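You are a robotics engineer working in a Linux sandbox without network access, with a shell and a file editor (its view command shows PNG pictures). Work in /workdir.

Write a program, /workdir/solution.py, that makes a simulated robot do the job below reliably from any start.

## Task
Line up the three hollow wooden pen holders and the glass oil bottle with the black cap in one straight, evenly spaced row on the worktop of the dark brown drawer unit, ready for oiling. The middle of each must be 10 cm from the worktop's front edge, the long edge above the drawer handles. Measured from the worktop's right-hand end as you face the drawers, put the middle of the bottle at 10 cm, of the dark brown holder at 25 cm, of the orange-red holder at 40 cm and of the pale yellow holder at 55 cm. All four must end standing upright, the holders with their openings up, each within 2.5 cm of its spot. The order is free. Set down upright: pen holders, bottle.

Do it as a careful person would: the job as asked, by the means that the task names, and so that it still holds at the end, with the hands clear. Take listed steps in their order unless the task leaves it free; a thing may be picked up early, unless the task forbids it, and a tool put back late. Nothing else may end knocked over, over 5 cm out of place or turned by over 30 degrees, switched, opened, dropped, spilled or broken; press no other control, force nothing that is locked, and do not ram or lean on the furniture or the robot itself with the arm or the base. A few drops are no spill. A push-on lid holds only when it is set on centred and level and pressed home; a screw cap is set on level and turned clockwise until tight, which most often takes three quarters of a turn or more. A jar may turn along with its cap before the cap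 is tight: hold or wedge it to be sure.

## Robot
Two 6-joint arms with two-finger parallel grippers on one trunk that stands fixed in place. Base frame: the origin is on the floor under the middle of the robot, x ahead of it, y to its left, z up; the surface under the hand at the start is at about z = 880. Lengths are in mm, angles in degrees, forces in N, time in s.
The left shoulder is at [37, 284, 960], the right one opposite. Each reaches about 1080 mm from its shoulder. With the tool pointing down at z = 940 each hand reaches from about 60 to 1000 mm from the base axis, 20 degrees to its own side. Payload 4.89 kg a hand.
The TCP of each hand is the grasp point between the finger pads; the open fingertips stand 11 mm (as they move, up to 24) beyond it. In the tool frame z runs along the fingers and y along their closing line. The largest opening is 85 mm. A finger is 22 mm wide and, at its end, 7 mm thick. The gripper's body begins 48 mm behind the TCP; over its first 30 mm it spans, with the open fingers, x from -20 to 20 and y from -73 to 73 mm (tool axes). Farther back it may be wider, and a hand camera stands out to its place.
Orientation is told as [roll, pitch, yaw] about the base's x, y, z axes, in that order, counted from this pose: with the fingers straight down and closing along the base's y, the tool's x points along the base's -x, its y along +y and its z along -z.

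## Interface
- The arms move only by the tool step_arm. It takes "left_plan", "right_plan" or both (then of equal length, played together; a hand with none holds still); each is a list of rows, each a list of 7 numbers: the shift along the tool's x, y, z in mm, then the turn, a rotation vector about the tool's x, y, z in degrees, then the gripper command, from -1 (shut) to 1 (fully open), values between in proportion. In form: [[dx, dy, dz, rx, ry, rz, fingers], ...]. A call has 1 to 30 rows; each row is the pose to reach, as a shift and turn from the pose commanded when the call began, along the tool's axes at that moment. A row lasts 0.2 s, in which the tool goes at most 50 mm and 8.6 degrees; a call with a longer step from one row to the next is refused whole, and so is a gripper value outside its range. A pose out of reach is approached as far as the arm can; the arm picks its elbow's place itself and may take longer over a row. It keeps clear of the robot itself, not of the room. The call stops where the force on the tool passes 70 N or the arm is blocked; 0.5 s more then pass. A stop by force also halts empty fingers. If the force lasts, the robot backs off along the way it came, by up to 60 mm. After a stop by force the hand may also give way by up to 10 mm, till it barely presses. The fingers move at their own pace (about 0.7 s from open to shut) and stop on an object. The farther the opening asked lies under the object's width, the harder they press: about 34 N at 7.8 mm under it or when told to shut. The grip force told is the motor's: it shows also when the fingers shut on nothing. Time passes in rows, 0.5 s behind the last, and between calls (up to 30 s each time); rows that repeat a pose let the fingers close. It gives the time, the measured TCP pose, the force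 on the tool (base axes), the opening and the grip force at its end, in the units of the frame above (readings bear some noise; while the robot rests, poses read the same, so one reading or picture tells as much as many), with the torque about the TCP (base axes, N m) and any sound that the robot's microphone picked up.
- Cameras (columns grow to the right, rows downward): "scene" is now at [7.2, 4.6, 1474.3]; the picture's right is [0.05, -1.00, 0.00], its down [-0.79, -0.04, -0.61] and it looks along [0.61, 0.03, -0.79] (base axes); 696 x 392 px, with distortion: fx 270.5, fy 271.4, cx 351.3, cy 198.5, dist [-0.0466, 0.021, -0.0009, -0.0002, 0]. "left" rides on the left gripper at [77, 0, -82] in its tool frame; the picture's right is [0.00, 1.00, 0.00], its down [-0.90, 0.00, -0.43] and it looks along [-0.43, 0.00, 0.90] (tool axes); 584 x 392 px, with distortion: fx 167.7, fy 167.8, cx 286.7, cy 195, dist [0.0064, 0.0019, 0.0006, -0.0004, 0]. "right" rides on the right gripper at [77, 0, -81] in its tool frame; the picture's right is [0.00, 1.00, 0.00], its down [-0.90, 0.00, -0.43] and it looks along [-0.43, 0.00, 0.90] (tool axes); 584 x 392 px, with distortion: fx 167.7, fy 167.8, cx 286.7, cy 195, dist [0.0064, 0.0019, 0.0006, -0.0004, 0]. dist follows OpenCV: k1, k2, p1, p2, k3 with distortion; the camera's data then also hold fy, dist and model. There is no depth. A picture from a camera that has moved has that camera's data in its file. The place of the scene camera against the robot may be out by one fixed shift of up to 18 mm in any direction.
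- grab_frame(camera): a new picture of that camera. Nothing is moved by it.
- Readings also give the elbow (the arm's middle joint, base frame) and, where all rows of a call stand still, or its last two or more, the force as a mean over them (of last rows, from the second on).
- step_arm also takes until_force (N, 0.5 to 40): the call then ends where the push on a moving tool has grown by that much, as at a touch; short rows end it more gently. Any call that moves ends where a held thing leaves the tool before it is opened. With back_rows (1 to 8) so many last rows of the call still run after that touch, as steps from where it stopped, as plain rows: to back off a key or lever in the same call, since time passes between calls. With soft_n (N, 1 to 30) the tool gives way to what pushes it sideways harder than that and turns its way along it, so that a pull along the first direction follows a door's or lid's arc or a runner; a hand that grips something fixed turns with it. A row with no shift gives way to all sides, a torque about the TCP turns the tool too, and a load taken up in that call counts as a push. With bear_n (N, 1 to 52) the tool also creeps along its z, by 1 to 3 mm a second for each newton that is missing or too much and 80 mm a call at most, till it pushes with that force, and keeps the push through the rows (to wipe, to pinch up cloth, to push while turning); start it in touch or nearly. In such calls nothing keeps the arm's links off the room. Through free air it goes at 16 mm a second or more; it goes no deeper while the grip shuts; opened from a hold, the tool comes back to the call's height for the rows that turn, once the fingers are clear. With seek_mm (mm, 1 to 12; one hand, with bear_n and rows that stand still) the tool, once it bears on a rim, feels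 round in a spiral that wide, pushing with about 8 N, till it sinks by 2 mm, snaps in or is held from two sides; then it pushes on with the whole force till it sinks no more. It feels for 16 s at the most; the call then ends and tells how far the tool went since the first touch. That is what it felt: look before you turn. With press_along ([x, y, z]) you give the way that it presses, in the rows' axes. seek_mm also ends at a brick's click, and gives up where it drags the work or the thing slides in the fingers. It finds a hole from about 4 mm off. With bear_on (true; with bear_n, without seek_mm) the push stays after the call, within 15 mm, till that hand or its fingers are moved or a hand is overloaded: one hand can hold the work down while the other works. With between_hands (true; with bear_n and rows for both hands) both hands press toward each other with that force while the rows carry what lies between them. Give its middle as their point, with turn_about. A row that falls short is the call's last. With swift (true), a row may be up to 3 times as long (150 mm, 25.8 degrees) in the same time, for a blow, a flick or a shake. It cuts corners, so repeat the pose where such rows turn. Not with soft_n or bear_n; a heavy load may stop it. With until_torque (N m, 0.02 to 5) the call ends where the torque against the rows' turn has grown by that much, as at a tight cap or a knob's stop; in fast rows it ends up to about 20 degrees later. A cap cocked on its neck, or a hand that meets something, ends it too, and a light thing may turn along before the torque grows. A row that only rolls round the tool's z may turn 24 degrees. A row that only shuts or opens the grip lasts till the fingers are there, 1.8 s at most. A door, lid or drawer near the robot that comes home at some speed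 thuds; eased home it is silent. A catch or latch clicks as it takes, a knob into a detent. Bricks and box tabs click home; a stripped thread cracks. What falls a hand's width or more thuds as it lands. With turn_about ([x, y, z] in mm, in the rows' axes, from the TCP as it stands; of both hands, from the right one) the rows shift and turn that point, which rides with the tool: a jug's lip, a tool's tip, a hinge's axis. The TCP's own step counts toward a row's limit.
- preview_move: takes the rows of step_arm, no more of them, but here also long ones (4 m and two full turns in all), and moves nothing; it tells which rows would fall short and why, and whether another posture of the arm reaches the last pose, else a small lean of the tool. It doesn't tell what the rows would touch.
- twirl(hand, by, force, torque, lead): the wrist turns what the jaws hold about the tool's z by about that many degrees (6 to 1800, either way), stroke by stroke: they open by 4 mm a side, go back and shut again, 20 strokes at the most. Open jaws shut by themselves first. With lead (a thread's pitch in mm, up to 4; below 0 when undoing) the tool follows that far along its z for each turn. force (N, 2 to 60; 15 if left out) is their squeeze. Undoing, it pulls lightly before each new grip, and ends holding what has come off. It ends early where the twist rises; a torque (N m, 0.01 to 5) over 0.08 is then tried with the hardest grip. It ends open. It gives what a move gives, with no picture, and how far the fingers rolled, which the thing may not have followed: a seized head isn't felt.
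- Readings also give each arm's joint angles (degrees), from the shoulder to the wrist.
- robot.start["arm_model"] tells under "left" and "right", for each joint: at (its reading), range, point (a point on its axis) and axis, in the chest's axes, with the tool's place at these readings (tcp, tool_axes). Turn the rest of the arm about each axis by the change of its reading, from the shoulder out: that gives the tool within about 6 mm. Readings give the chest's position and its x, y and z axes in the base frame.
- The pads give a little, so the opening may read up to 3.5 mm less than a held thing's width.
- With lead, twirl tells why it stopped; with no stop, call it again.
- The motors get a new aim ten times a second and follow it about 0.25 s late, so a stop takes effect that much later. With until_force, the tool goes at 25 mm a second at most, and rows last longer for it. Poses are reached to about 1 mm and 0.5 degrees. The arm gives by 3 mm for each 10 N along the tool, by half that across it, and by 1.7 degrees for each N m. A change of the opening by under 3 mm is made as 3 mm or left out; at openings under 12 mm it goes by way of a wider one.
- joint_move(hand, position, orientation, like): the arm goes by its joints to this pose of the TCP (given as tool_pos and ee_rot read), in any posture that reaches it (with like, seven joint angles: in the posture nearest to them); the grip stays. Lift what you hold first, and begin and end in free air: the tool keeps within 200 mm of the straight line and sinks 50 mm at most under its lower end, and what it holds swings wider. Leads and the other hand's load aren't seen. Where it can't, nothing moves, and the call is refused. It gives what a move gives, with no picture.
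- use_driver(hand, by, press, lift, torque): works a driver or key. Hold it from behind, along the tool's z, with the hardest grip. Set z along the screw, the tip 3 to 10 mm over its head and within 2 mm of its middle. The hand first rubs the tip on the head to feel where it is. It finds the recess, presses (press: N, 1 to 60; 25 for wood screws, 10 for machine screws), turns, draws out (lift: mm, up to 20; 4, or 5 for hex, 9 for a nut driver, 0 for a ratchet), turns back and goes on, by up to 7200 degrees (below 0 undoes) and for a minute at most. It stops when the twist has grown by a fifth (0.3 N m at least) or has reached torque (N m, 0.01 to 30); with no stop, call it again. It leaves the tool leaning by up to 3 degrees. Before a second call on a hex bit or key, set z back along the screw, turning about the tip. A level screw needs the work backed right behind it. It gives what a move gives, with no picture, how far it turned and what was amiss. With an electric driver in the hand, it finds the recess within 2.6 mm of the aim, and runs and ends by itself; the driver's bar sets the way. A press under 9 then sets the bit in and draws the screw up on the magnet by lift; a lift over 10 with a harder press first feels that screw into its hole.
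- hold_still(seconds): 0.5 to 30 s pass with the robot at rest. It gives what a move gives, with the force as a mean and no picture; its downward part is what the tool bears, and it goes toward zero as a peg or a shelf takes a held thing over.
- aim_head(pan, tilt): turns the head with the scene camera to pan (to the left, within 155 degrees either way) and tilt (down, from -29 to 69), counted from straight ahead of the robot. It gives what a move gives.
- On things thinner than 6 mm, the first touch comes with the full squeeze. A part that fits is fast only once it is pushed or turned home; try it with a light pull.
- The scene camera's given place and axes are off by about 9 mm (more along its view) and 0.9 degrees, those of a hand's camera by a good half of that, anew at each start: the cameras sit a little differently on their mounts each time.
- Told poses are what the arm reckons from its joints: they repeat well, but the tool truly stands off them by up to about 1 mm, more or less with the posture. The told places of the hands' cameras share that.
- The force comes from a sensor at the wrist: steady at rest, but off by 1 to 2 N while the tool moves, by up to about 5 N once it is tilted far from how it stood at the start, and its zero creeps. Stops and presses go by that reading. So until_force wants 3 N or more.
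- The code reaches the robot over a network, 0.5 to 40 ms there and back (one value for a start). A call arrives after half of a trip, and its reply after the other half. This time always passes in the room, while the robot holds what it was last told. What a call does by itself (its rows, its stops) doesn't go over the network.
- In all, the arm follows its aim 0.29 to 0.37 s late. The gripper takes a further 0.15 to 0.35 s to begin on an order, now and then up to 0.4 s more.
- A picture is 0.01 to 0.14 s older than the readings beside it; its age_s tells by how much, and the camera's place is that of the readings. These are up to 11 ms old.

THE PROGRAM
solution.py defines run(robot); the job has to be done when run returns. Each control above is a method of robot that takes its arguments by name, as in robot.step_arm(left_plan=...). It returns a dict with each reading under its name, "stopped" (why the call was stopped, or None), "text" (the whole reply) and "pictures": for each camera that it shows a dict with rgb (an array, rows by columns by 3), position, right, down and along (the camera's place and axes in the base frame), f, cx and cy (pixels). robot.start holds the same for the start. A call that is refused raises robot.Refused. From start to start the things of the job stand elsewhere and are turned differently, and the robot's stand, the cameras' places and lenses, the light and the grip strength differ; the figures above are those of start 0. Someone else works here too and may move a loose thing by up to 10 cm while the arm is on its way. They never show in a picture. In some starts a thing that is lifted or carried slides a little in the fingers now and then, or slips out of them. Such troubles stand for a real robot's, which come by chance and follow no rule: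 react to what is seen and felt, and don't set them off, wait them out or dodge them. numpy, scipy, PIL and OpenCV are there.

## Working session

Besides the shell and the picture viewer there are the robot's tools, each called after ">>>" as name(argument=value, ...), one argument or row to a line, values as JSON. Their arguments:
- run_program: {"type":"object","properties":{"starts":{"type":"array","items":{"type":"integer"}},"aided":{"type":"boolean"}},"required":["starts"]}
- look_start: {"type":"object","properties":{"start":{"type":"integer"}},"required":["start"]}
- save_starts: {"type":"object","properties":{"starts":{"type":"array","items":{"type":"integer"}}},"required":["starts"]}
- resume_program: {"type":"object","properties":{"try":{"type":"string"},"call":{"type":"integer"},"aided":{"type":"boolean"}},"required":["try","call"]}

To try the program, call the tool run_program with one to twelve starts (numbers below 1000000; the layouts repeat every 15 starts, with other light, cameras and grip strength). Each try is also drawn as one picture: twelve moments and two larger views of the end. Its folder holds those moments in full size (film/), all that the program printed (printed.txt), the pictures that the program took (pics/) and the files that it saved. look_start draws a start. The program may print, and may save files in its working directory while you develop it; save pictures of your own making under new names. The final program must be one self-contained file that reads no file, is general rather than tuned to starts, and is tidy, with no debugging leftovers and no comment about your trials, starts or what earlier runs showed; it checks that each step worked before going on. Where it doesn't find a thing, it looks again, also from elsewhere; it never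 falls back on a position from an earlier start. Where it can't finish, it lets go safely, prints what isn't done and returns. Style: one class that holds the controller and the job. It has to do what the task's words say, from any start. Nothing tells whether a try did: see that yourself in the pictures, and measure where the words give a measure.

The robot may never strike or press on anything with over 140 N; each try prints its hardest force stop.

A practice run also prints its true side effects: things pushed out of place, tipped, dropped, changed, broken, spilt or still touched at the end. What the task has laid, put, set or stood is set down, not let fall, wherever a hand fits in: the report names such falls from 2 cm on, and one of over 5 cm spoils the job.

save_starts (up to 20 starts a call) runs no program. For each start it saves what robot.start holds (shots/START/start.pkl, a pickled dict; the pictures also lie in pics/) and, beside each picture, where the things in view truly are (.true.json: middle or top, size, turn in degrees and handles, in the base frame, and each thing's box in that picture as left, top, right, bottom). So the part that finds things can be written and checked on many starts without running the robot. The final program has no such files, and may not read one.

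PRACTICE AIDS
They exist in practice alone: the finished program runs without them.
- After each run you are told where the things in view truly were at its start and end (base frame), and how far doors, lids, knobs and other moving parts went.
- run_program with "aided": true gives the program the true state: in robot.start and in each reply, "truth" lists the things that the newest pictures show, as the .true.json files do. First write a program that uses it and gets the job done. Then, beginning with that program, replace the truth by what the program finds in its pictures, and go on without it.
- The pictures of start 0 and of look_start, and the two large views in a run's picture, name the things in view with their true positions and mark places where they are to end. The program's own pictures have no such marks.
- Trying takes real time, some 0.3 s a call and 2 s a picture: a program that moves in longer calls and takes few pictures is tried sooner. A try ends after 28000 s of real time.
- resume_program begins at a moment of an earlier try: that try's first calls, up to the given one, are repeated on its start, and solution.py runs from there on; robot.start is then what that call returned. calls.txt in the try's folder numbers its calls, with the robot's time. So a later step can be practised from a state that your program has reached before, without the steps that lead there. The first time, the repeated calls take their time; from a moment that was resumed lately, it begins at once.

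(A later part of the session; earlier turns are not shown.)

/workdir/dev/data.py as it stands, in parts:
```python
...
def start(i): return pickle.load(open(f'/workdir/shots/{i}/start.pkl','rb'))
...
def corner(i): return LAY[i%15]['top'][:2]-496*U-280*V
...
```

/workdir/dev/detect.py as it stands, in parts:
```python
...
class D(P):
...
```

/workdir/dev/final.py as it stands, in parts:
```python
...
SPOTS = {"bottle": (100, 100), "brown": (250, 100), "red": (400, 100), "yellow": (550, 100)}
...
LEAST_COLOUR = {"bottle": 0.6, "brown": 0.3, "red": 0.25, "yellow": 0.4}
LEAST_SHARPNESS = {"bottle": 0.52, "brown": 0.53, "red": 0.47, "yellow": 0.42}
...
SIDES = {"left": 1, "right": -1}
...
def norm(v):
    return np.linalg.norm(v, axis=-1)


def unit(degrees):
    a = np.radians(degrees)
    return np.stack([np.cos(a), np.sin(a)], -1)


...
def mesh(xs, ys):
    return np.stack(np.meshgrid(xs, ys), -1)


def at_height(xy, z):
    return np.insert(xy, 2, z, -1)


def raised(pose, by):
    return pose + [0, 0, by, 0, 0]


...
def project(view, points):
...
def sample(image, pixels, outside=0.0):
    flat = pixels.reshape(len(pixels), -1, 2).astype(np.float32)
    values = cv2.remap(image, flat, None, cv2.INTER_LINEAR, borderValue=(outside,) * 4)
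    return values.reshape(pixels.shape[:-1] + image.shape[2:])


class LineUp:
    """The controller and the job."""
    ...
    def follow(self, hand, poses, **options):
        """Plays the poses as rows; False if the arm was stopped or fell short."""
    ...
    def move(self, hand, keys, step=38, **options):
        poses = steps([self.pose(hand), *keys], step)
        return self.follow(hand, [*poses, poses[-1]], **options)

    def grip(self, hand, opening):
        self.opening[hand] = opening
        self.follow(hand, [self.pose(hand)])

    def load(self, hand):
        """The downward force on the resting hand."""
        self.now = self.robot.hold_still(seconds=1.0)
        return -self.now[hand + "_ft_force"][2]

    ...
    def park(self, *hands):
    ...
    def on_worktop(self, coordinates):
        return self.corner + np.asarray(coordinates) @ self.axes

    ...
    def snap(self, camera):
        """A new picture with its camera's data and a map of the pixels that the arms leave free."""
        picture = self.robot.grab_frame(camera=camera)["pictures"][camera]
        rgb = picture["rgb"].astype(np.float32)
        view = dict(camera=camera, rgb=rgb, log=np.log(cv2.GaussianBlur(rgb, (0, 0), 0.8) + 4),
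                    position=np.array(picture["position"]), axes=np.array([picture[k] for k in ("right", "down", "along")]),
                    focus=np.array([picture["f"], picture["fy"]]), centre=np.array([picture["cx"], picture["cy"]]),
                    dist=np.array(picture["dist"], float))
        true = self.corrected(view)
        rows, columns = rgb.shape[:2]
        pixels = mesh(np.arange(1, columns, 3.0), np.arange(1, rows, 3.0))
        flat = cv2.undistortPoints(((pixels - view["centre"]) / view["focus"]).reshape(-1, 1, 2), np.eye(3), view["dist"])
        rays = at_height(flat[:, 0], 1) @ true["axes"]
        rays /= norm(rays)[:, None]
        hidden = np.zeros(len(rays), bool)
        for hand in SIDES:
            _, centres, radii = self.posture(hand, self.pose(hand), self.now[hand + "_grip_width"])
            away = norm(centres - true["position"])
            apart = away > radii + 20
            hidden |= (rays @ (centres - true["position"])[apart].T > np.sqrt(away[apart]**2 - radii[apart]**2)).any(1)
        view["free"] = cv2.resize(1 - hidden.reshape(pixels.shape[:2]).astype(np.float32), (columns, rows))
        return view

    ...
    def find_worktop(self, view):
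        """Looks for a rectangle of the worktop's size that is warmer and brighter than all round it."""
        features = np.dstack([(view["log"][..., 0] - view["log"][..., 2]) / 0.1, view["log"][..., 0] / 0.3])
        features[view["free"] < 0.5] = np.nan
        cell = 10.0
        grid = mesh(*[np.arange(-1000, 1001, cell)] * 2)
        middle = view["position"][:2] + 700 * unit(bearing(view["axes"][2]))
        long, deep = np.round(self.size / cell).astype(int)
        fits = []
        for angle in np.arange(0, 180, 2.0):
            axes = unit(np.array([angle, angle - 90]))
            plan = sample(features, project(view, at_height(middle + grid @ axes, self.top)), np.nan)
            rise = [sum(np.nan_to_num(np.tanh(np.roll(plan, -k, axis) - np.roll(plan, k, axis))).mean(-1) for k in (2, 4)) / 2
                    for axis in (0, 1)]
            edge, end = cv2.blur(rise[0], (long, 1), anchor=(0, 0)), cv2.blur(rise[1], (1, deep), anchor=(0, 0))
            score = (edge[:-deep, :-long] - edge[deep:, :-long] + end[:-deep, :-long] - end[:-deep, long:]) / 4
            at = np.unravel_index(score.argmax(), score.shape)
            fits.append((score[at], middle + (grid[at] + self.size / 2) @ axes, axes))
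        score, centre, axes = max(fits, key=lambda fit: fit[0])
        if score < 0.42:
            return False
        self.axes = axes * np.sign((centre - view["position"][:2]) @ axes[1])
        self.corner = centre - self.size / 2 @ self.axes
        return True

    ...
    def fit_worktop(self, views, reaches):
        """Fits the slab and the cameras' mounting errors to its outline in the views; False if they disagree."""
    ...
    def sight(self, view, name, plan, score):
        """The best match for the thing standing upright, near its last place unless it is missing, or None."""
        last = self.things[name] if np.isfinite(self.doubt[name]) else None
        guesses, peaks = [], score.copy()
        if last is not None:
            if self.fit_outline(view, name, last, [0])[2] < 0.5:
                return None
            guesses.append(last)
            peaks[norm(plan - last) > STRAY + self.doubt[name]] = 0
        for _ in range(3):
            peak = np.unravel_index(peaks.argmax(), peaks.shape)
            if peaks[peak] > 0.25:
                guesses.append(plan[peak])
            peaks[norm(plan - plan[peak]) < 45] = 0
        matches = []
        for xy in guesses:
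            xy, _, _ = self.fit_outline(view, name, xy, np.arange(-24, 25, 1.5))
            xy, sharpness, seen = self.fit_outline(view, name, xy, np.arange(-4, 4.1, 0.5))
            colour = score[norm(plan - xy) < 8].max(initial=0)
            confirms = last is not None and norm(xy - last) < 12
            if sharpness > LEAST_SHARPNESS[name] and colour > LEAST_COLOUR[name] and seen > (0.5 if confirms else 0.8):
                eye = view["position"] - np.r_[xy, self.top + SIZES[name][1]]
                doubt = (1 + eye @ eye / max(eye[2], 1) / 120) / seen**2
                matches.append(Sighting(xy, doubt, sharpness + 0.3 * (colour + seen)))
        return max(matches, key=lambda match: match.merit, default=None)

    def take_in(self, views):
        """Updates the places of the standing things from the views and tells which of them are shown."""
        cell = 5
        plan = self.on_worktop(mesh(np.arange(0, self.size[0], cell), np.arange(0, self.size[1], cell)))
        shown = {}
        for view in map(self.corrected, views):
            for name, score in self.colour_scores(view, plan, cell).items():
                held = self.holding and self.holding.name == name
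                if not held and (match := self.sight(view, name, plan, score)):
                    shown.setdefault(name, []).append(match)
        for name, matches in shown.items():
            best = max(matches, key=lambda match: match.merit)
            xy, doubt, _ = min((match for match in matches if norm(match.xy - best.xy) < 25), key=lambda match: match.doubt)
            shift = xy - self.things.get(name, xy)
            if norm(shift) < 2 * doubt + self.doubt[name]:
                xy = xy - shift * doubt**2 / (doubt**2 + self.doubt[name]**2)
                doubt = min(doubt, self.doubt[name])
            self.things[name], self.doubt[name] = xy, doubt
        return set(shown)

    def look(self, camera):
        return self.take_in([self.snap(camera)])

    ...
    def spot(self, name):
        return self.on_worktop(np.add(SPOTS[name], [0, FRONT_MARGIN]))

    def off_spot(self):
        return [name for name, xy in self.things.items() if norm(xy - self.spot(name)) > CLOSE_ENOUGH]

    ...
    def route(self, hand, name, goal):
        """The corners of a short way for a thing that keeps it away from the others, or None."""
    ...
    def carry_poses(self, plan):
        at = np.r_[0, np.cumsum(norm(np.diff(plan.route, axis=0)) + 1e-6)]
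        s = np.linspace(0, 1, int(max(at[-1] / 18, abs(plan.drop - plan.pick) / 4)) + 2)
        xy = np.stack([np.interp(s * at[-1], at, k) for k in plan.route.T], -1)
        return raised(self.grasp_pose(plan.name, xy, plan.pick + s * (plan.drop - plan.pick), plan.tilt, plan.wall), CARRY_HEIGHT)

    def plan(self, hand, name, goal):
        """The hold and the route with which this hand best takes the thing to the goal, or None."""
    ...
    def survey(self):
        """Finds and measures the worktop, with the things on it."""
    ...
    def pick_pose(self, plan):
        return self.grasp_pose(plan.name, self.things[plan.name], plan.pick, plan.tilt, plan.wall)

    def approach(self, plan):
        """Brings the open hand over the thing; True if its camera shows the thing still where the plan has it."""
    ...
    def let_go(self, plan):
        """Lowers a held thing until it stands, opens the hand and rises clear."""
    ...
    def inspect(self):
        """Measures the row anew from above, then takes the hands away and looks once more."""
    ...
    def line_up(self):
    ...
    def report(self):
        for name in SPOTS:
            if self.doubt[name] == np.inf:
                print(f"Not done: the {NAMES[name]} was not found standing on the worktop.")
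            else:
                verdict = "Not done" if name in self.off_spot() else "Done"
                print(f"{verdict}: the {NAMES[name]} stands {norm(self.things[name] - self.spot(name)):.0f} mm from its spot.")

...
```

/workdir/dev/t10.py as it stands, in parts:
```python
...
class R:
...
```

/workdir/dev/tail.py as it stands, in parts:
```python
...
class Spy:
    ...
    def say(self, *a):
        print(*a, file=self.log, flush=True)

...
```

```bash
cd /workdir/dev; cat > stress.py <<'EOF'


class Stress(Dev):
    steep = False
    corrupt = 0
    rng = np.random.default_rng(5)

    def next_plan(self):
        global TILTS
        keep = TILTS
        if self.steep:
            TILTS = (54.0,)
            p = min(filter(None, [self.plan(h, n, self.spot(n)) for n in self.off_spot() for h in SIDES]), key=lambda p: p.cost, default=None)
            TILTS = keep
            if p and len(self.failures) < 3:
                return p
        return super().next_plan()

    def take(self, plan):
        if self.corrupt and self.rng.random() < 0.7:
            self.corrupt -= 1
            d = self.rng.uniform(12, 70) * unit(self.rng.uniform(0, 360))
            self.robot.say("CORRUPT", plan.name, d.round(), "along/across", (d @ unit(np.array([plan.pick, plan.pick + 90])).T).round())
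            self.things[plan.name] = self.things[plan.name] + d
        return super().take(plan)

    def run(self):
        self.rng = np.random.default_rng(int(abs(self.now["left_tool_pos"][0]) * 10))
        self.survey()
        self.steep = True
        self.line_up()
        self.report()
        self.steep, self.corrupt = False, 6
        self.robot.say("PHASE 2")
        SPOTS.update(zip(list(SPOTS), list(SPOTS.values())[::-1]))
        self.line_up()
        self.report()
        self.robot.say("PHASE 3")
        self.corrupt = 0
        for goal in ([520, 260], [330, 260]):
            p = self.plan("left", "bottle", self.on_worktop(goal))
            if p and (self.approach(p) or self.approach(p := self.plan("left", "bottle", self.on_worktop(goal)))):
                self.robot.say("DRAG", np.round(p[3:7]), p.route.round().tolist())
                pose = raised(self.pick_pose(p), 16)
                self.move("left", [pose], 5, until_force=5)
                self.holding = p
                self.grip("left", 0)
                self.follow("left", raised(self.carry_poses(p), -2)[:8])
                self.load("left")
                self.look("scene")
                self.let_go(p)
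                self.look("left")
        self.park(*SIDES)


Dev = Stress
EOF
cat final.py tail.py stress.py > ../solution.py
```

```text
(no output)
```

>>> run_program(
  starts=[109,113,115,119],
  aided=true,
)

```text
start 109: the program ran to its end; ended at 537 s after 353 calls; force stops 0; side effects: none; picture: runs/009_start109/film.png
truly, at the start (base frame, mm): finished maple pen holder middle [850.0, -1.0, 931.0], turned 135.0 degrees; far drawer unit worktop top [881.0, 109.0, 880.0], turned -135.0 degrees; finished cherry pen holder middle [645.0, -192.0, 931.0], turned 135.0 degrees; finished walnut pen holder middle [963.0, 98.0, 931.0], turned 135.0 degrees; bottle of finishing oil middle [690.0, -335.0, 959.0], turned 58.0 degrees; lid middle [690.0, -335.0, 1033.0], turned 58.0 degrees
truly, at the end (base frame, mm): finished maple pen holder middle [466.0, -42.0, 931.0], turned 171.0 degrees; far drawer unit worktop top [881.0, 109.0, 880.0], turned -135.0 degrees; finished cherry pen holder middle [574.0, 62.0, 931.0], turned 124.0 degrees; finished walnut pen holder middle [680.0, 170.0, 931.0], turned 121.0 degrees; bottle of finishing oil middle [787.0, 80.0, 959.0], turned 71.0 degrees
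truly, parts that move: top far drawer unit drawer slides from 0 (shut) to 445 (open) mm: 0 at the start, 0 to 0 on the way, 0 at the end; second far drawer unit drawer slides from 0 (shut) to 445 (open) mm: 0 at the start, 0 to 0 on the way, 0 at the end
Done: the oil bottle stands 2 mm from its spot.
Done: the dark brown holder stands 2 mm from its spot.
Done: the orange-red holder stands 1 mm from its spot.
Done: the pale yellow holder stands 1 mm from its spot.
Done: the oil bottle stands 3 mm from its spot.
Done: the dark brown holder stands 2 mm from its spot.
Done: the orange-red holder stands 1 mm from its spot.
Done: the pale yellow holder stands 1 mm from its spot.

start 113: the program ran to its end; ended at 559 s after 366 calls; force stops 0; side effects: none; picture: runs/009_start113/film.png
truly, at the start (base frame, mm): finished maple pen holder middle [841.0, 55.0, 931.0], turned 135.0 degrees; far drawer unit worktop top [916.0, 74.0, 880.0], turned -135.0 degrees; finished cherry pen holder middle [636.0, -136.0, 931.0], turned 135.0 degrees; finished walnut pen holder middle [955.0, 154.0, 931.0], turned 135.0 degrees; bottle of finishing oil middle [762.0, -234.0, 959.0], turned 117.0 degrees; lid middle [762.0, -234.0, 1033.0], turned 117.0 degrees
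truly, at the end (base frame, mm): finished maple pen holder middle [502.0, -78.0, 931.0], turned 145.0 degrees; far drawer unit worktop top [916.0, 74.0, 880.0], turned -135.0 degrees; finished cherry pen holder middle [608.0, 28.0, 931.0], turned 43.0 degrees; finished walnut pen holder middle [715.0, 134.0, 931.0], turned 83.0 degrees; bottle of finishing oil middle [821.0, 44.0, 959.0], turned 116.0 degrees
truly, parts that move: top far drawer unit drawer slides from 0 (shut) to 445 (open) mm: 0 at the start, 0 to 0 on the way, 0 at the end; second far drawer unit drawer slides from 0 (shut) to 445 (open) mm: 0 at the start, 0 to 0 on the way, 0 at the end
Done: the oil bottle stands 3 mm from its spot.
Done: the dark brown holder stands 4 mm from its spot.
Done: the orange-red holder stands 1 mm from its spot.
Done: the pale yellow holder stands 2 mm from its spot.
Done: the oil bottle stands 2 mm from its spot.
Done: the dark brown holder stands 1 mm from its spot.
Done: the orange-red holder stands 3 mm from its spot.
Done: the pale yellow holder stands 3 mm from its spot.

start 115: the program ran to its end; ended at 543 s after 365 calls; force stops 0; side effects: none; picture: runs/009_start115/film.png
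truly, at the start (base frame, mm): finished maple pen holder middle [827.0, 111.0, 931.0], turned 135.0 degrees; finished cherry pen holder middle [622.0, -80.0, 931.0], turned 135.0 degrees; finished walnut pen holder middle [940.0, 210.0, 931.0], turned 135.0 degrees; bottle of finishing oil middle [817.0, -157.0, 959.0], turned 36.0 degrees; lid middle [817.0, -157.0, 1033.0], turned 36.0 degrees
truly, at the end (base frame, mm): finished maple pen holder middle [468.0, -44.0, 931.0], turned 161.0 degrees; far drawer unit worktop top [881.0, 109.0, 880.0], turned -135.0 degrees; finished cherry pen holder middle [573.0, 62.0, 931.0], turned -104.0 degrees; finished walnut pen holder middle [678.0, 169.0, 931.0], turned 110.0 degrees; bottle of finishing oil middle [787.0, 78.0, 959.0], turned 53.0 degrees
truly, parts that move: top far drawer unit drawer slides from 0 (shut) to 445 (open) mm: 0 at the start, 0 to 0 on the way, 0 at the end; second far drawer unit drawer slides from 0 (shut) to 445 (open) mm: 0 at the start, 0 to 0 on the way, 0 at the end
Done: the oil bottle stands 4 mm from its spot.
Done: the dark brown holder stands 4 mm from its spot.
Done: the orange-red holder stands 2 mm from its spot.
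Done: the pale yellow holder stands 2 mm from its spot.
Done: the oil bottle stands 2 mm from its spot.
Done: the dark brown holder stands 1 mm from its spot.
Done: the orange-red holder stands 2 mm from its spot.
Done: the pale yellow holder stands 3 mm from its spot.

start 119: the program ran to its end; ended at 583 s after 381 calls; force stops 0; side effects: none; picture: runs/009_start119/film.png
truly, at the start (base frame, mm): finished maple pen holder middle [776.0, 2.0, 931.0], turned 135.0 degrees; far drawer unit worktop top [846.0, 74.0, 880.0], turned -135.0 degrees; finished cherry pen holder middle [571.0, -189.0, 931.0], turned 135.0 degrees; finished walnut pen holder middle [889.0, 101.0, 931.0], turned 135.0 degrees; bottle of finishing oil middle [923.0, -164.0, 959.0], turned -40.0 degrees; lid middle [923.0, -164.0, 1033.0], turned -40.0 degrees
truly, at the end (base frame, mm): finished maple pen holder middle [434.0, -78.0, 931.0], turned 128.0 degrees; far drawer unit worktop top [846.0, 74.0, 880.0], turned -135.0 degrees; finished cherry pen holder middle [539.0, 28.0, 931.0], turned 74.0 degrees; finished walnut pen holder middle [645.0, 132.0, 931.0], turned 117.0 degrees; bottle of finishing oil middle [750.0, 44.0, 959.0], turned -64.0 degrees
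truly, parts that move: top far drawer unit drawer slides from 0 (shut) to 445 (open) mm: 0 at the start, 0 to 0 on the way, 0 at the end; second far drawer unit drawer slides from 0 (shut) to 445 (open) mm: 0 at the start, 0 to 0 on the way, 0 at the end
Done: the oil bottle stands 3 mm from its spot.
Done: the dark brown holder stands 1 mm from its spot.
Done: the orange-red holder stands 4 mm from its spot.
Done: the pale yellow holder stands 3 mm from its spot.
Done: the oil bottle stands 1 mm from its spot.
Done: the dark brown holder stands 4 mm from its spot.
Done: the orange-red holder stands 1 mm from its spot.
Done: the pale yellow holder stands 2 mm from its spot.
```

```bash
cd /workdir; python3 dev/sumlog.py 009 | cut -c1-900; for i in 109 113 115 119; do echo "== $i"; awk '/PHASE 2/{exit} /PLAN/{printf "%s %s %s%s%s%s", $2,$3,$7,$8,$9,$10} / w 1[0-9]\./&&!s{s=1} /weight/{printf " %s",$5} /transfer/{print ""}' runs/009_start$i/log.txt; awk '/PHASE 2/{exit} /^    t /{if($12<36) w[int($12)]++} END{for(k in w) printf "w%s:%s ",k,w[k]; print ""}' runs/009_start$i/log.txt; awk '/PHASE 3/{p=1} p' runs/009_start$i/log.txt | grep -E "DRAG|truth bottle|weight" | cut -c1-120 | sed 's/  */ /g'; done
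```

```text
109 rounds 2 missing 1 r:red [9 approach right yellow:+d57e120JUMP121] [10 take MISS red:-d4e1] [11 transfer ERR yellow:+d56e117] FAILURE r:red [12 approach right yellow:+d15e6JUMP111] [13 approach right yellow:+d15e13JUMP7] [14 take MISS red:-d5e5] [15 transfer ERR yellow:+d15e19] FAILURE r:red [16 approach right yellow:+d15e12JUMP7] [17 approach ERR yellow:+d15e18] [18 take MISS red:-d5e4] [19 transfer ERR yellow:+d15e25] FAILURE r:red [20 approach right yellow:+d8e6JUMP19] r:bottle l:yellow l:brown l:red [54 take MISS red:-d3e16] l:brown [61 take MISS brown:-d3e1] l:red [66 approach left red:+d2e8JUMP54] l:red [67 approach left red:+d3e2JUMP14] l:red [70 transfer left red:+d3e3JUMP36] FAILURE l:red l:yellow [79 transfer MISS yellow:-d3e33] FAILURE [80 find_missing scene yellow:+d16e4JUMP37] l:yellow l:bottle r:yellow [100 take right yellow:+d5e3JUMP63] FAILURE r:yellow [104 transfer r
113 rounds 2 missing 2 r:red [9 approach right yellow:+d64e153JUMP154] [10 take MISS red:-d4e2] [11 transfer ERR yellow:+d61e147] FAILURE r:red [12 approach right yellow:+d14e5JUMP142] [13 approach right yellow:+d60e141JUMP136] [14 take MISS red:-d5e4] [15 transfer ERR yellow:+d59e137] FAILURE r:red [16 approach right yellow:+d14e3JUMP134] [18 take MISS red:-d5e2] [19 transfer ERR yellow:+d14e14] FAILURE r:red [20 approach right yellow:+d8e5JUMP9] r:bottle l:yellow l:brown l:red [52 take left red:+d3e3JUMP54] FAILURE l:yellow [56 transfer MISS yellow:-d3e64] FAILURE [57 find_missing scene yellow:+d17e5JUMP59] l:red [60 transfer left red:+d3e2JUMP41] FAILURE l:yellow [63 take MISS yellow:-d3e54] [64 transfer MISS yellow:-d20e53] FAILURE [65 find_missing scene yellow:+d17e6JUMP51] l:red [68 transfer left red:+d3e2JUMP36] FAILURE l:yellow [71 take MISS yellow:-d3e56] [72 transfer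 left yello
115 rounds 2 missing 2 r:red [9 approach right yellow:+d64e131JUMP133] [10 transfer right yellow:+d46e87JUMP44] FAILURE r:red [11 approach right yellow:+d15e1JUMP88] [13 take MISS red:-d3e1] [14 transfer right yellow:+d15e3JUMP7] FAILURE r:red [17 take MISS red:-d5e1] [21 transfer MISS red:-d20e3] [22 find_missing ERR red:+d13e10] r:bottle [25 take MISS bottle:-d4e1] [26 carry ERR red:+d13e10] [27 carry ERR red:+d13e10] [28 carry ERR red:+d13e10] [29 carry ERR red:+d13e10] r:yellow [33 take MISS yellow:-d5e2] FAILURE l:yellow [36 approach left yellow:+d2e2JUMP52] l:yellow l:brown [46 carry ERR bottle:+d4e9] [47 carry ERR bottle:+d4e9] [48 carry ERR bottle:+d4e10] [49 carry ERR bottle:+d4e11] l:bottle l:red [57 transfer left red:+d4e4JUMP39] FAILURE l:red [60 transfer left red:+d3e2JUMP22] FAILURE l:red [63 transfer left red:+d4e2JUMP54] FAILURE l:red [66 transfer left red:+d3e3JUMP20] FA
119 rounds 2 missing 3 r:red [10 take MISS red:-d4e2] [11 transfer right yellow:+d58e127JUMP128] FAILURE r:red [12 approach right yellow:+d13e5JUMP122] [14 take MISS red:-d5e3] FAILURE r:red [17 approach ERR yellow:+d13e8] [18 take MISS red:-d5e2] [22 transfer MISS red:-d20e3] l:bottle [26 take MISS bottle:-d4e2] r:yellow r:yellow FAILURE l:yellow [39 approach left red:+d3e3JUMP8] l:brown l:brown [57 take MISS brown:-d3e63] [58 transfer MISS brown:-d20e63] FAILURE [59 find_missing scene brown:+d10e7JUMP63] r:bottle [62 take right bottle:+d3e2JUMP48] [63 transfer MISS bottle:-d3e2] FAILURE [64 find_missing scene bottle:+d8e7JUMP9] r:brown [67 transfer right brown:+d3e1JUMP26] FAILURE r:brown [70 take MISS brown:-d3e1] r:red [76 transfer right red:+d4e1JUMP29] FAILURE r:red [79 transfer right red:+d4e2JUMP21] FAILURE l:red [82 transfer left red:+d3e3JUMP37] FAILURE l:red l:brown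 l:yellow l
holder [1.1 1.2 1.4 2.1 2.6 5.3]
bottle [-3.6 -3.2 -2.6  2.5  3.3  3.7]
== 109
right red [36.0,44.0,54.0,1.0]
right red [6.0,29.0,54.0,-1.0]
right red [67.0,59.0,54.0,1.0]
right red [-23.0,-16.0,0.0,-1.0] 2.10 1.70 2.10
right bottle [8.0,13.0,10.0,1.0] 3.00 2.80 2.10 2.20
left yellow [-13.0,-11.0,20.0,1.0] 1.80 1.70 1.50
left brown [-35.0,-65.0,20.0,-1.0] 2.20 1.90 1.70 2.20
w10:6 w12:13 w18:3 w28:7 
DRAG [-11. -19. 10. 1.] [[783.0, 277.0], [874.0, 144.0]]
 truth bottle [783.0, 276.0, 959.0] -> [852.0, 175.0, 959.0] tilt 1
 load -2.4 weight bottle -2.30
DRAG [-17. -31. 10. 1.] [[852.0, 174.0], [740.0, 10.0]]
 truth bottle [852.0, 175.0, 959.0] -> [788.0, 81.0, 959.0] tilt 1
 load -3.1 weight bottle -3.00
== 113
right red [26.0,40.0,54.0,-1.0]
right red [56.0,40.0,54.0,1.0]
right red [-4.0,10.0,54.0,-1.0]
right red [-34.0,-20.0,0.0,-1.0] 2.20 2.20 2.10
right bottle [15.0,23.0,0.0,1.0] 3.70 3.20 3.10
left yellow [5.0,2.0,10.0,1.0] 2.00 2.20
left brown [-17.0,-66.0,20.0,-1.0] 1.70 1.30 1.80 1.60
w9:1 w10:13 w11:3 w12:1 w18:1 w19:2 w28:6 
DRAG [-13. -20. 20. 1.] [[821.0, 242.0], [909.0, 110.0]]
 truth bottle [821.0, 242.0, 959.0] -> [889.0, 140.0, 959.0] tilt 1
 load -3.7 weight bottle -3.10
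DRAG [-19. -32. 10. 1.] [[886.0, 141.0], [774.0, -25.0]]
 truth bottle [888.0, 141.0, 959.0] -> [822.0, 45.0, 959.0] tilt 1
 load -3.1 weight bottle -2.50
== 115
right red [31.0,44.0,54.0,1.0]
right red [61.0,44.0,54.0,1.0]
right red [1.0,44.0,54.0,1.0] 5.30 4.60 3.90
right bottle [19.0,43.0,54.0,1.0] 3.70 3.10 3.20 3.70
right yellow [50.0,74.0,54.0,-1.0]
left yellow [-7.0,-11.0,0.0,1.0]left yellow [-10.0,-11.0,0.0,-1.0] 2.60 2.20
left brown [-43.0,-65.0,10.0,-1.0] 2.20 2.10 2.00 2.20
left bottle [-50.0,-49.0,0.0,1.0]w9:4 w10:8 w14:5 w17:1 w18:2 w29:7 
DRAG [-11. -19. 10. 1.] [[784.0, 275.0], [873.0, 143.0]]
 truth bottle [784.0, 276.0, 959.0] -> [852.0, 173.0, 959.0] tilt 0
 load -4.1 weight bottle -3.60
DRAG [-17. -31. 10. 1.] [[851.0, 172.0], [739.0, 8.0]]
 truth bottle [852.0, 173.0, 959.0] -> [787.0, 77.0, 959.0] tilt 1
 load -3.1 weight bottle -2.60
== 119
right red [39.0,43.0,54.0,-1.0]
right red [10.0,28.0,54.0,1.0]
right red [70.0,43.0,54.0,1.0] 2.30 1.90 2.40
left bottle [-34.0,-53.0,54.0,1.0] 2.60 2.20 2.50 2.50 2.20
right yellow [30.0,89.0,54.0,-1.0]right yellow [31.0,89.0,54.0,-1.0]
left yellow [0.0,-15.0,0.0,1.0] 2.30 2.10
left brown [-51.0,-69.0,10.0,-1.0] 2.40 2.30 1.80 1.70
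w10:11 w11:1 w15:5 w17:1 w18:3 w29:8 
DRAG [-15. -22. 10. 1.] [[753.0, 240.0], [841.0, 109.0]]
 truth bottle [750.0, 240.0, 959.0] -> [818.0, 140.0, 959.0] tilt 1
 load -3.0 weight bottle -2.50
DRAG [-20. -35. 0. 1.] [[818.0, 141.0], [706.0, -25.0]]
 truth bottle [817.0, 140.0, 959.0] -> [751.0, 45.0, 959.0] tilt 0
 load -3.4 weight bottle -2.90
```

```bash
cd /workdir; python3 dev/sumlog.py 009 | grep -o "TILT [a-z]* [0-9.]*\|{[^}]*}" | sort | uniq -c; grep -h -A14 "54.0" runs/009_start115/log.txt | grep "truth" | cut -c1-100 | head; for i in 109 113 115 119; do awk '/CORRUPT/{printf "\n%s |", $0; c=1; next} c&&/^    t /{printf " w%s%s", $12, ($13=="stopped"?"STOP":"")} c&&/truth/{printf " (%s t%s)",$2,$NF} c&&/weight/{printf " W%s",$5} /transfer/{c=0}' runs/009_start$i/log.txt; done | sed 's/  */ /g' | cut -c1-200
cd dev; python3 - <<'EOF'
s=open('final.py').read()
def rep(a,b):
    global s
    assert s.count(a)==1,(s.count(a),a)
    s=s.replace(a,b)
rep('(6, 18)','(6, 22)')
rep('norm(shift) < 2 * doubt + self.doubt[name]','norm(shift) < 3 * doubt + self.doubt[name]')
open('final.py','w').write(s)
EOF
```

```text
      truth red [621.0, -80.0, 931.0] -> [619.0, -84.0, 932.0] tilt 1
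      truth red [619.0, -84.0, 931.0] -> [616.0, -85.0, 932.0] tilt 1
      truth red [616.0, -85.0, 932.0] -> [623.0, -83.0, 944.0] tilt 6
      truth red [623.0, -83.0, 944.0] -> [647.0, 19.0, 945.0] tilt 5
      truth red [647.0, 18.0, 946.0] -> [672.0, 137.0, 946.0] tilt 6
      truth red [672.0, 137.0, 946.0] -> [680.0, 171.0, 945.0] tilt 5
      truth bottle [818.0, -157.0, 959.0] -> [817.0, -158.0, 975.0] tilt 1
      truth bottle [817.0, -158.0, 975.0] -> [716.0, -127.0, 976.0] tilt 0
      truth bottle [483.0, -50.0, 976.0] -> [467.0, -44.0, 976.0] tilt 1
      truth bottle [467.0, -44.0, 976.0] -> [467.0, -45.0, 959.0] tilt 0

CORRUPT red [ -9. -12.] along/across [ -8. -13.] | w44.5 (red t1) w10.4 (red t3) w10.4 W2.40 (red t3) w10.4 W2.30 (red t3) w10.4 W2.20 (red t3) w10.4 (red t2) w10.4STOP (red t0) w43.9 w43.9
CORRUPT red [ 29. -23.] along/across [37. 3.] | w44.5STOP w44.5
CORRUPT yellow [-30. 17.] along/across [-33. 11.] | w44.8STOP w44.5
CORRUPT yellow [-25. 55.] along/across [ 0. 60.] | w44.5 w44.5
CORRUPT yellow [14. 33.] along/across [35. 8.] | w44.5STOP w44.5
CORRUPT red [37. 37.] along/across [31. 42.] | w44.5 w44.5
CORRUPT yellow [-48. -40.] along/across [-37. -50.] | w44.5STOP w44.5
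CORRUPT red [10. 39.] along/across [23. 33.] | w44.5STOP w44.5
CORRUPT yellow [-53. -6.] along/across [-52. 9.] | w44.5 w0.0 w0.0
CORRUPT red [30. 18.] along/across [-6. 35.] | w43.9STOP w43.9
CORRUPT yellow [12. 56.] along/across [-29. 49.] | w43.9 w0.0 w0.0
CORRUPT red [-7. 36.] along/across [-12. 35.] | w44.1STOP w44.1
CORRUPT red [ 12. -19.] along/across [ 4. -22.] | w44.1STOP w44.1
CORRUPT red [47. 27.] along/across [-20. 50.] | w44.1STOP w44.1
CORRUPT red [-16. -12.] along/across [ 17. -10.] | w44.1STOP w44.1
CORRUPT brown [-36. 59.] along/across [-64. 27.] | w43.7 w0.0 w0.0
CORRUPT red [ 8. 14.] along/across [ 7. 15.] | w44.1 (red t1) w9.9 (red t3) w9.9 W2.30 (red t3) w9.9 W1.10 (red t3) w9.9 (red t3) w9.9STOP (red t0) w44.5 w44.5
CORRUPT brown [-66. -4.] along/across [-64. -14.] | w43.9 w0.0 w0.0
CORRUPT bottle [ 43. -19.] along/across [ 30. -36.] | w70.9 w70.9
CORRUPT brown [26. 3.] along/across [ 16. -20.] | w44.6STOP w44.6
CORRUPT red [-28. -9.] along/across [-17. 24.] | w43.9STOP w43.6
CORRUPT red [-13. -18.] along/across [-14. 17.] | w43.6STOP w43.6
CORRUPT red [ 24. -30.] along/across [ 29. -25.] | w44.3STOP w44.3
```

```bash
cd /workdir/dev; cat > t17.py <<'EOF'
from t10 import *
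import final,collections
mode=sys.argv[1]; runs=sys.argv[2:]
rng=np.random.default_rng(0)
def degrade(pic):
    rgb=pic['rgb'].astype(np.float32)
    if mode=='blur': rgb=cv2.GaussianBlur(rgb,(0,0),1.0)
    if mode=='dim': rgb=rgb*0.6+rng.normal(0,3,rgb.shape)
    if mode=='bright': rgb=rgb*1.35
    if mode=='cast': rgb=rgb*[0.88,1,1.15]
    return {**pic,'rgb':np.clip(rgb,0,255).astype(np.uint8)}
class J(LineUp):
    def fit_outline(s,view,name,xy,shifts):
        o=super().fit_outline(view,name,xy,shifts)
        if len(shifts)==17: s.rec.append((name,)+o)
        return o
    def colour_scores(s,view,plan,cell):
        s.sc=super().colour_scores(view,plan,cell); s.pl=plan; return s.sc
st=collections.defaultdict(list); miss=collections.Counter(); cal=[]
for d in sorted(sum((glob.glob(f'/workdir/runs/{r}_start*') for r in runs),[])):
    i=int(d.split('start')[1]); D=pickle.load(open(d+'/shots.pkl','rb')); S=D['shots']
    for s in S: s['pic']=degrade(s['pic']) if s['tag'] in('survey','approach') else s['pic']
    j=J(R()); j.rec=[]; sv=[s for s in S if s['tag']=='survey']
    a=j.find_worktop(snap(j,sv[0])); v=snap(j,sv[1])
    if not a: print(i,'NO WORKTOP'); continue
    b=j.fit_worktop([v],(60,30,12)); views=[v]+[snap(j,s) for s in sv[2:]]; c=j.fit_worktop(views,(40,20,10,5)); sh=j.take_in(views)
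    T=lambda s,n:np.array(s['truth'][n]['centre'][:2])
    cal.append([norm(j.corner-corner(i)+4*U+10*V),max(norm(j.things[n]-T(sv[-1],n)) for n in j.things)])
    if not(b and c and len(sh)==4): print(i,'survey',b,c,sh)
    for s in S:
        if s['tag']=='approach':
            tcp=np.array(s['state'][s['cam']+'_tool_pos']); n=min(SPOTS,key=lambda n:norm(T(s,n)-tcp[:2]))
            j.things,j.doubt=dict(s['belief'][0]),dict(s['belief'][1]); j.rec=[]
            sh=j.take_in([snap(j,s)]); own=[r for r in j.rec if r[0]==n and norm(r[1]-T(s,n))<8]
            if n not in sh or not own: miss[n]+=1
            if own:
                r=max(own,key=lambda r:r[2]); st[n].append([r[2],j.sc[n][norm(j.pl-r[1])<8].max(),norm(j.things[n]-T(s,n))])
print(mode,'corner err / survey err max',np.max(cal,0).round(1),'misses',dict(miss))
for n,v in st.items(): v=np.array(v); print('  ',n,len(v),'sharp min %.2f (%.2f) colour min %.2f (%.2f) err max %.1f'%(v[:,0].min(),LEAST_SHARPNESS[n],v[:,1].min(),LEAST_COLOUR[n],v[:,2].max()))
EOF
export OMP_NUM_THREADS=1 OPENBLAS_NUM_THREADS=1; (for m in none blur dim; do python3 t17.py $m 008; done > o1.txt 2>&1 & for m in bright cast; do python3 t17.py $m 008; done > o2.txt 2>&1; wait); cat o1.txt o2.txt
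```

```text
none corner err / survey err max [2.4 7.1] misses {}
   red 28 sharp min 0.69 (0.47) colour min 0.52 (0.25) err max 2.1
   yellow 28 sharp min 0.45 (0.42) colour min 0.77 (0.40) err max 3.0
   brown 39 sharp min 0.68 (0.53) colour min 0.54 (0.30) err max 3.3
   bottle 24 sharp min 0.63 (0.52) colour min 0.92 (0.60) err max 1.8
blur corner err / survey err max [2.3 6.7] misses {}
   red 28 sharp min 0.70 (0.47) colour min 0.55 (0.25) err max 2.2
   yellow 28 sharp min 0.43 (0.42) colour min 0.80 (0.40) err max 3.0
   brown 39 sharp min 0.72 (0.53) colour min 0.57 (0.30) err max 3.4
   bottle 24 sharp min 0.55 (0.52) colour min 0.94 (0.60) err max 1.5
dim corner err / survey err max [2.3 7.3] misses {}
   red 28 sharp min 0.69 (0.47) colour min 0.35 (0.25) err max 2.1
   yellow 28 sharp min 0.46 (0.42) colour min 0.59 (0.40) err max 2.9
   brown 39 sharp min 0.71 (0.53) colour min 0.37 (0.30) err max 3.4
   bottle 24 sharp min 0.63 (0.52) colour min 0.88 (0.60) err max 1.7
75 NO WORKTOP
bright corner err / survey err max [2.  7.1] misses {}
   red 24 sharp min 0.69 (0.47) colour min 0.53 (0.25) err max 1.9
   yellow 26 sharp min 0.45 (0.42) colour min 0.70 (0.40) err max 2.9
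   brown 37 sharp min 0.69 (0.53) colour min 0.50 (0.30) err max 3.4
   bottle 22 sharp min 0.64 (0.52) colour min 0.93 (0.60) err max 1.8
cast corner err / survey err max [2.4 7. ] misses {}
   red 28 sharp min 0.69 (0.47) colour min 0.46 (0.25) err max 2.1
   yellow 28 sharp min 0.45 (0.42) colour min 0.82 (0.40) err max 3.0
   brown 39 sharp min 0.69 (0.53) colour min 0.51 (0.30) err max 3.3
   bottle 24 sharp min 0.64 (0.52) colour min 0.95 (0.60) err max 1.7
```

```bash
cd /workdir/dev; cat > t18.py <<'EOF'
from t10 import *
import re,inspect,textwrap
v=[]
for i in range(60):
    if 'top' not in LAY[i%15]: continue
    r=R(); r.start=start(i); j=LineUp(r); r.pic=r.start['pictures']['scene']; w=j.snap('scene')
    g=corner(i)+mesh(np.arange(30,970,20.),np.arange(30,550,20.))@np.array([U,V]); px=project(w,at_height(g,880)); ok=sample(w['free'],px)>.9
    v.append(np.median(sample(w['rgb'],px)[ok],0))
v=np.array(v); print('worktop median rgb: min',v.min(0),'median',np.median(v,0),'max',v.max(0))
src=textwrap.dedent(inspect.getsource(LineUp.find_worktop)).replace('if score < 0.42:','self.score=score\n    if False:'); exec(src); LineUp.find_worktop=find_worktop
for d in sorted(glob.glob('/workdir/runs/008_start*')):
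    i=int(d.split('start')[1]); s=pickle.load(open(d+'/shots.pkl','rb'))['shots'][0]; out=[]
    rgb=s['pic']['rgb']
    for k in (1,1.2,1.35):
        j=LineUp(R()); s['pic']['rgb']=np.clip(rgb*float(k),0,255).astype(np.uint8); j.find_worktop(snap(j,s)); out.append('%.2f/%3.0f'%(j.score,norm(j.corner-corner(i))))
    px=project(snap(j,s),at_height(corner(i)+mesh(np.arange(30,970,20.),np.arange(30,550,20.))@np.array([U,V]),880))
    print(i,out,np.median(sample(rgb,px).reshape(-1,3),0))
EOF
python3 t18.py
```

```text
worktop median rgb: min [136.43848  94.3125   64.89844] median [165.33984 119.01172  84.1958 ] max [216.83154 159.65039 114.83203]
74 ['0.68/ 54', '0.68/ 54', '0.63/ 54'] [186.  126.5  86. ]
75 ['0.68/ 22', '0.33/ 31', '0.24/ 24'] [241. 173. 123.]
76 ['0.70/ 13', '0.70/ 13', '0.65/ 13'] [187. 135.  96.]
77 ['0.75/ 20', '0.75/ 20', '0.65/ 20'] [192. 140. 102.]
79 ['0.69/ 13', '0.68/ 13', '0.68/ 13'] [153. 109.  75.]
80 ['0.73/ 24', '0.72/ 24', '0.67/ 24'] [185. 137. 100.]
81 ['0.74/ 24', '0.73/ 24', '0.71/ 24'] [174. 123.  87.]
82 ['0.72/ 32', '0.71/ 32', '0.71/ 32'] [161. 117.  83.]
84 ['0.61/ 38', '0.60/ 38', '0.59/ 39'] [177. 130.  99.]
86 ['0.73/ 10', '0.73/ 10', '0.73/ 10'] [163. 117.  86.]
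88 ['0.73/ 37', '0.72/ 37', '0.71/ 37'] [174. 124.  91.]
98 ['0.70/ 49', '0.69/ 58', '0.67/ 58'] [176. 120.  83.]
```

```bash
cd /workdir/dev; python3 - <<'EOF'
s=open('final.py').read()
def rep(a,b):
    global s
    assert s.count(a)==1,(s.count(a),a)
    s=s.replace(a,b)
rep('''        rgb = picture["rgb"].astype(np.float32)
''','''        rgb = picture["rgb"].astype(np.float32)
        red, green, blue = np.moveaxis(rgb, -1, 0)
        rgb[..., 0] = np.where(red > 250, np.clip(green**2 / (blue + 1), red, 400), red)  # clipped red is extrapolated
''')
rep('''            if sharpness > LEAST_SHARPNESS[name] and colour > LEAST_COLOUR[name] and seen > (0.5 if confirms else 0.8):
''','''            ease, least_seen = (0.85, 0.5) if confirms else (1, 0.8)
            if sharpness > ease * LEAST_SHARPNESS[name] and colour > ease * LEAST_COLOUR[name] and seen > least_seen:
''')
open('final.py','w').write(s)
EOF
sed -i "s/    if mode=='bright': rgb=rgb\*1.35/    if mode=='bright': rgb=rgb*1.35\n    if mode=='glare': rgb=rgb*(300\/np.percentile(rgb[...,0],75))/" t17.py
export OMP_NUM_THREADS=1 OPENBLAS_NUM_THREADS=1; (python3 t18.py > o1.txt 2>&1; python3 t17.py bright 008 >> o1.txt 2>&1) & python3 t17.py glare 008 > o2.txt 2>&1; wait; head -4 o1.txt; tail -5 o1.txt; cat o2.txt
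```

```text
worktop median rgb: min [136.43848  94.3125   64.89844] median [165.33984 119.01172  84.1958 ] max [216.83154 159.65039 114.83203]
74 ['0.68/ 54', '0.68/ 54', '0.68/ 54'] [186.  126.5  86. ]
75 ['0.73/ 32', '0.73/ 22', '0.67/ 22'] [241. 173. 123.]
76 ['0.70/ 13', '0.70/ 13', '0.72/ 13'] [187. 135.  96.]
bright corner err / survey err max [2.2 7.1] misses {}
   red 28 sharp min 0.69 (0.47) colour min 0.53 (0.25) err max 2.1
   yellow 28 sharp min 0.48 (0.42) colour min 0.70 (0.40) err max 2.9
   brown 39 sharp min 0.69 (0.53) colour min 0.53 (0.30) err max 3.4
   bottle 24 sharp min 0.64 (0.52) colour min 0.93 (0.60) err max 1.8
glare corner err / survey err max [2.3 7.7] misses {}
   red 28 sharp min 0.70 (0.47) colour min 0.41 (0.25) err max 2.0
   yellow 28 sharp min 0.49 (0.42) colour min 0.54 (0.40) err max 3.0
   brown 39 sharp min 0.70 (0.53) colour min 0.48 (0.30) err max 3.6
   bottle 24 sharp min 0.64 (0.52) colour min 0.93 (0.60) err max 1.9
```

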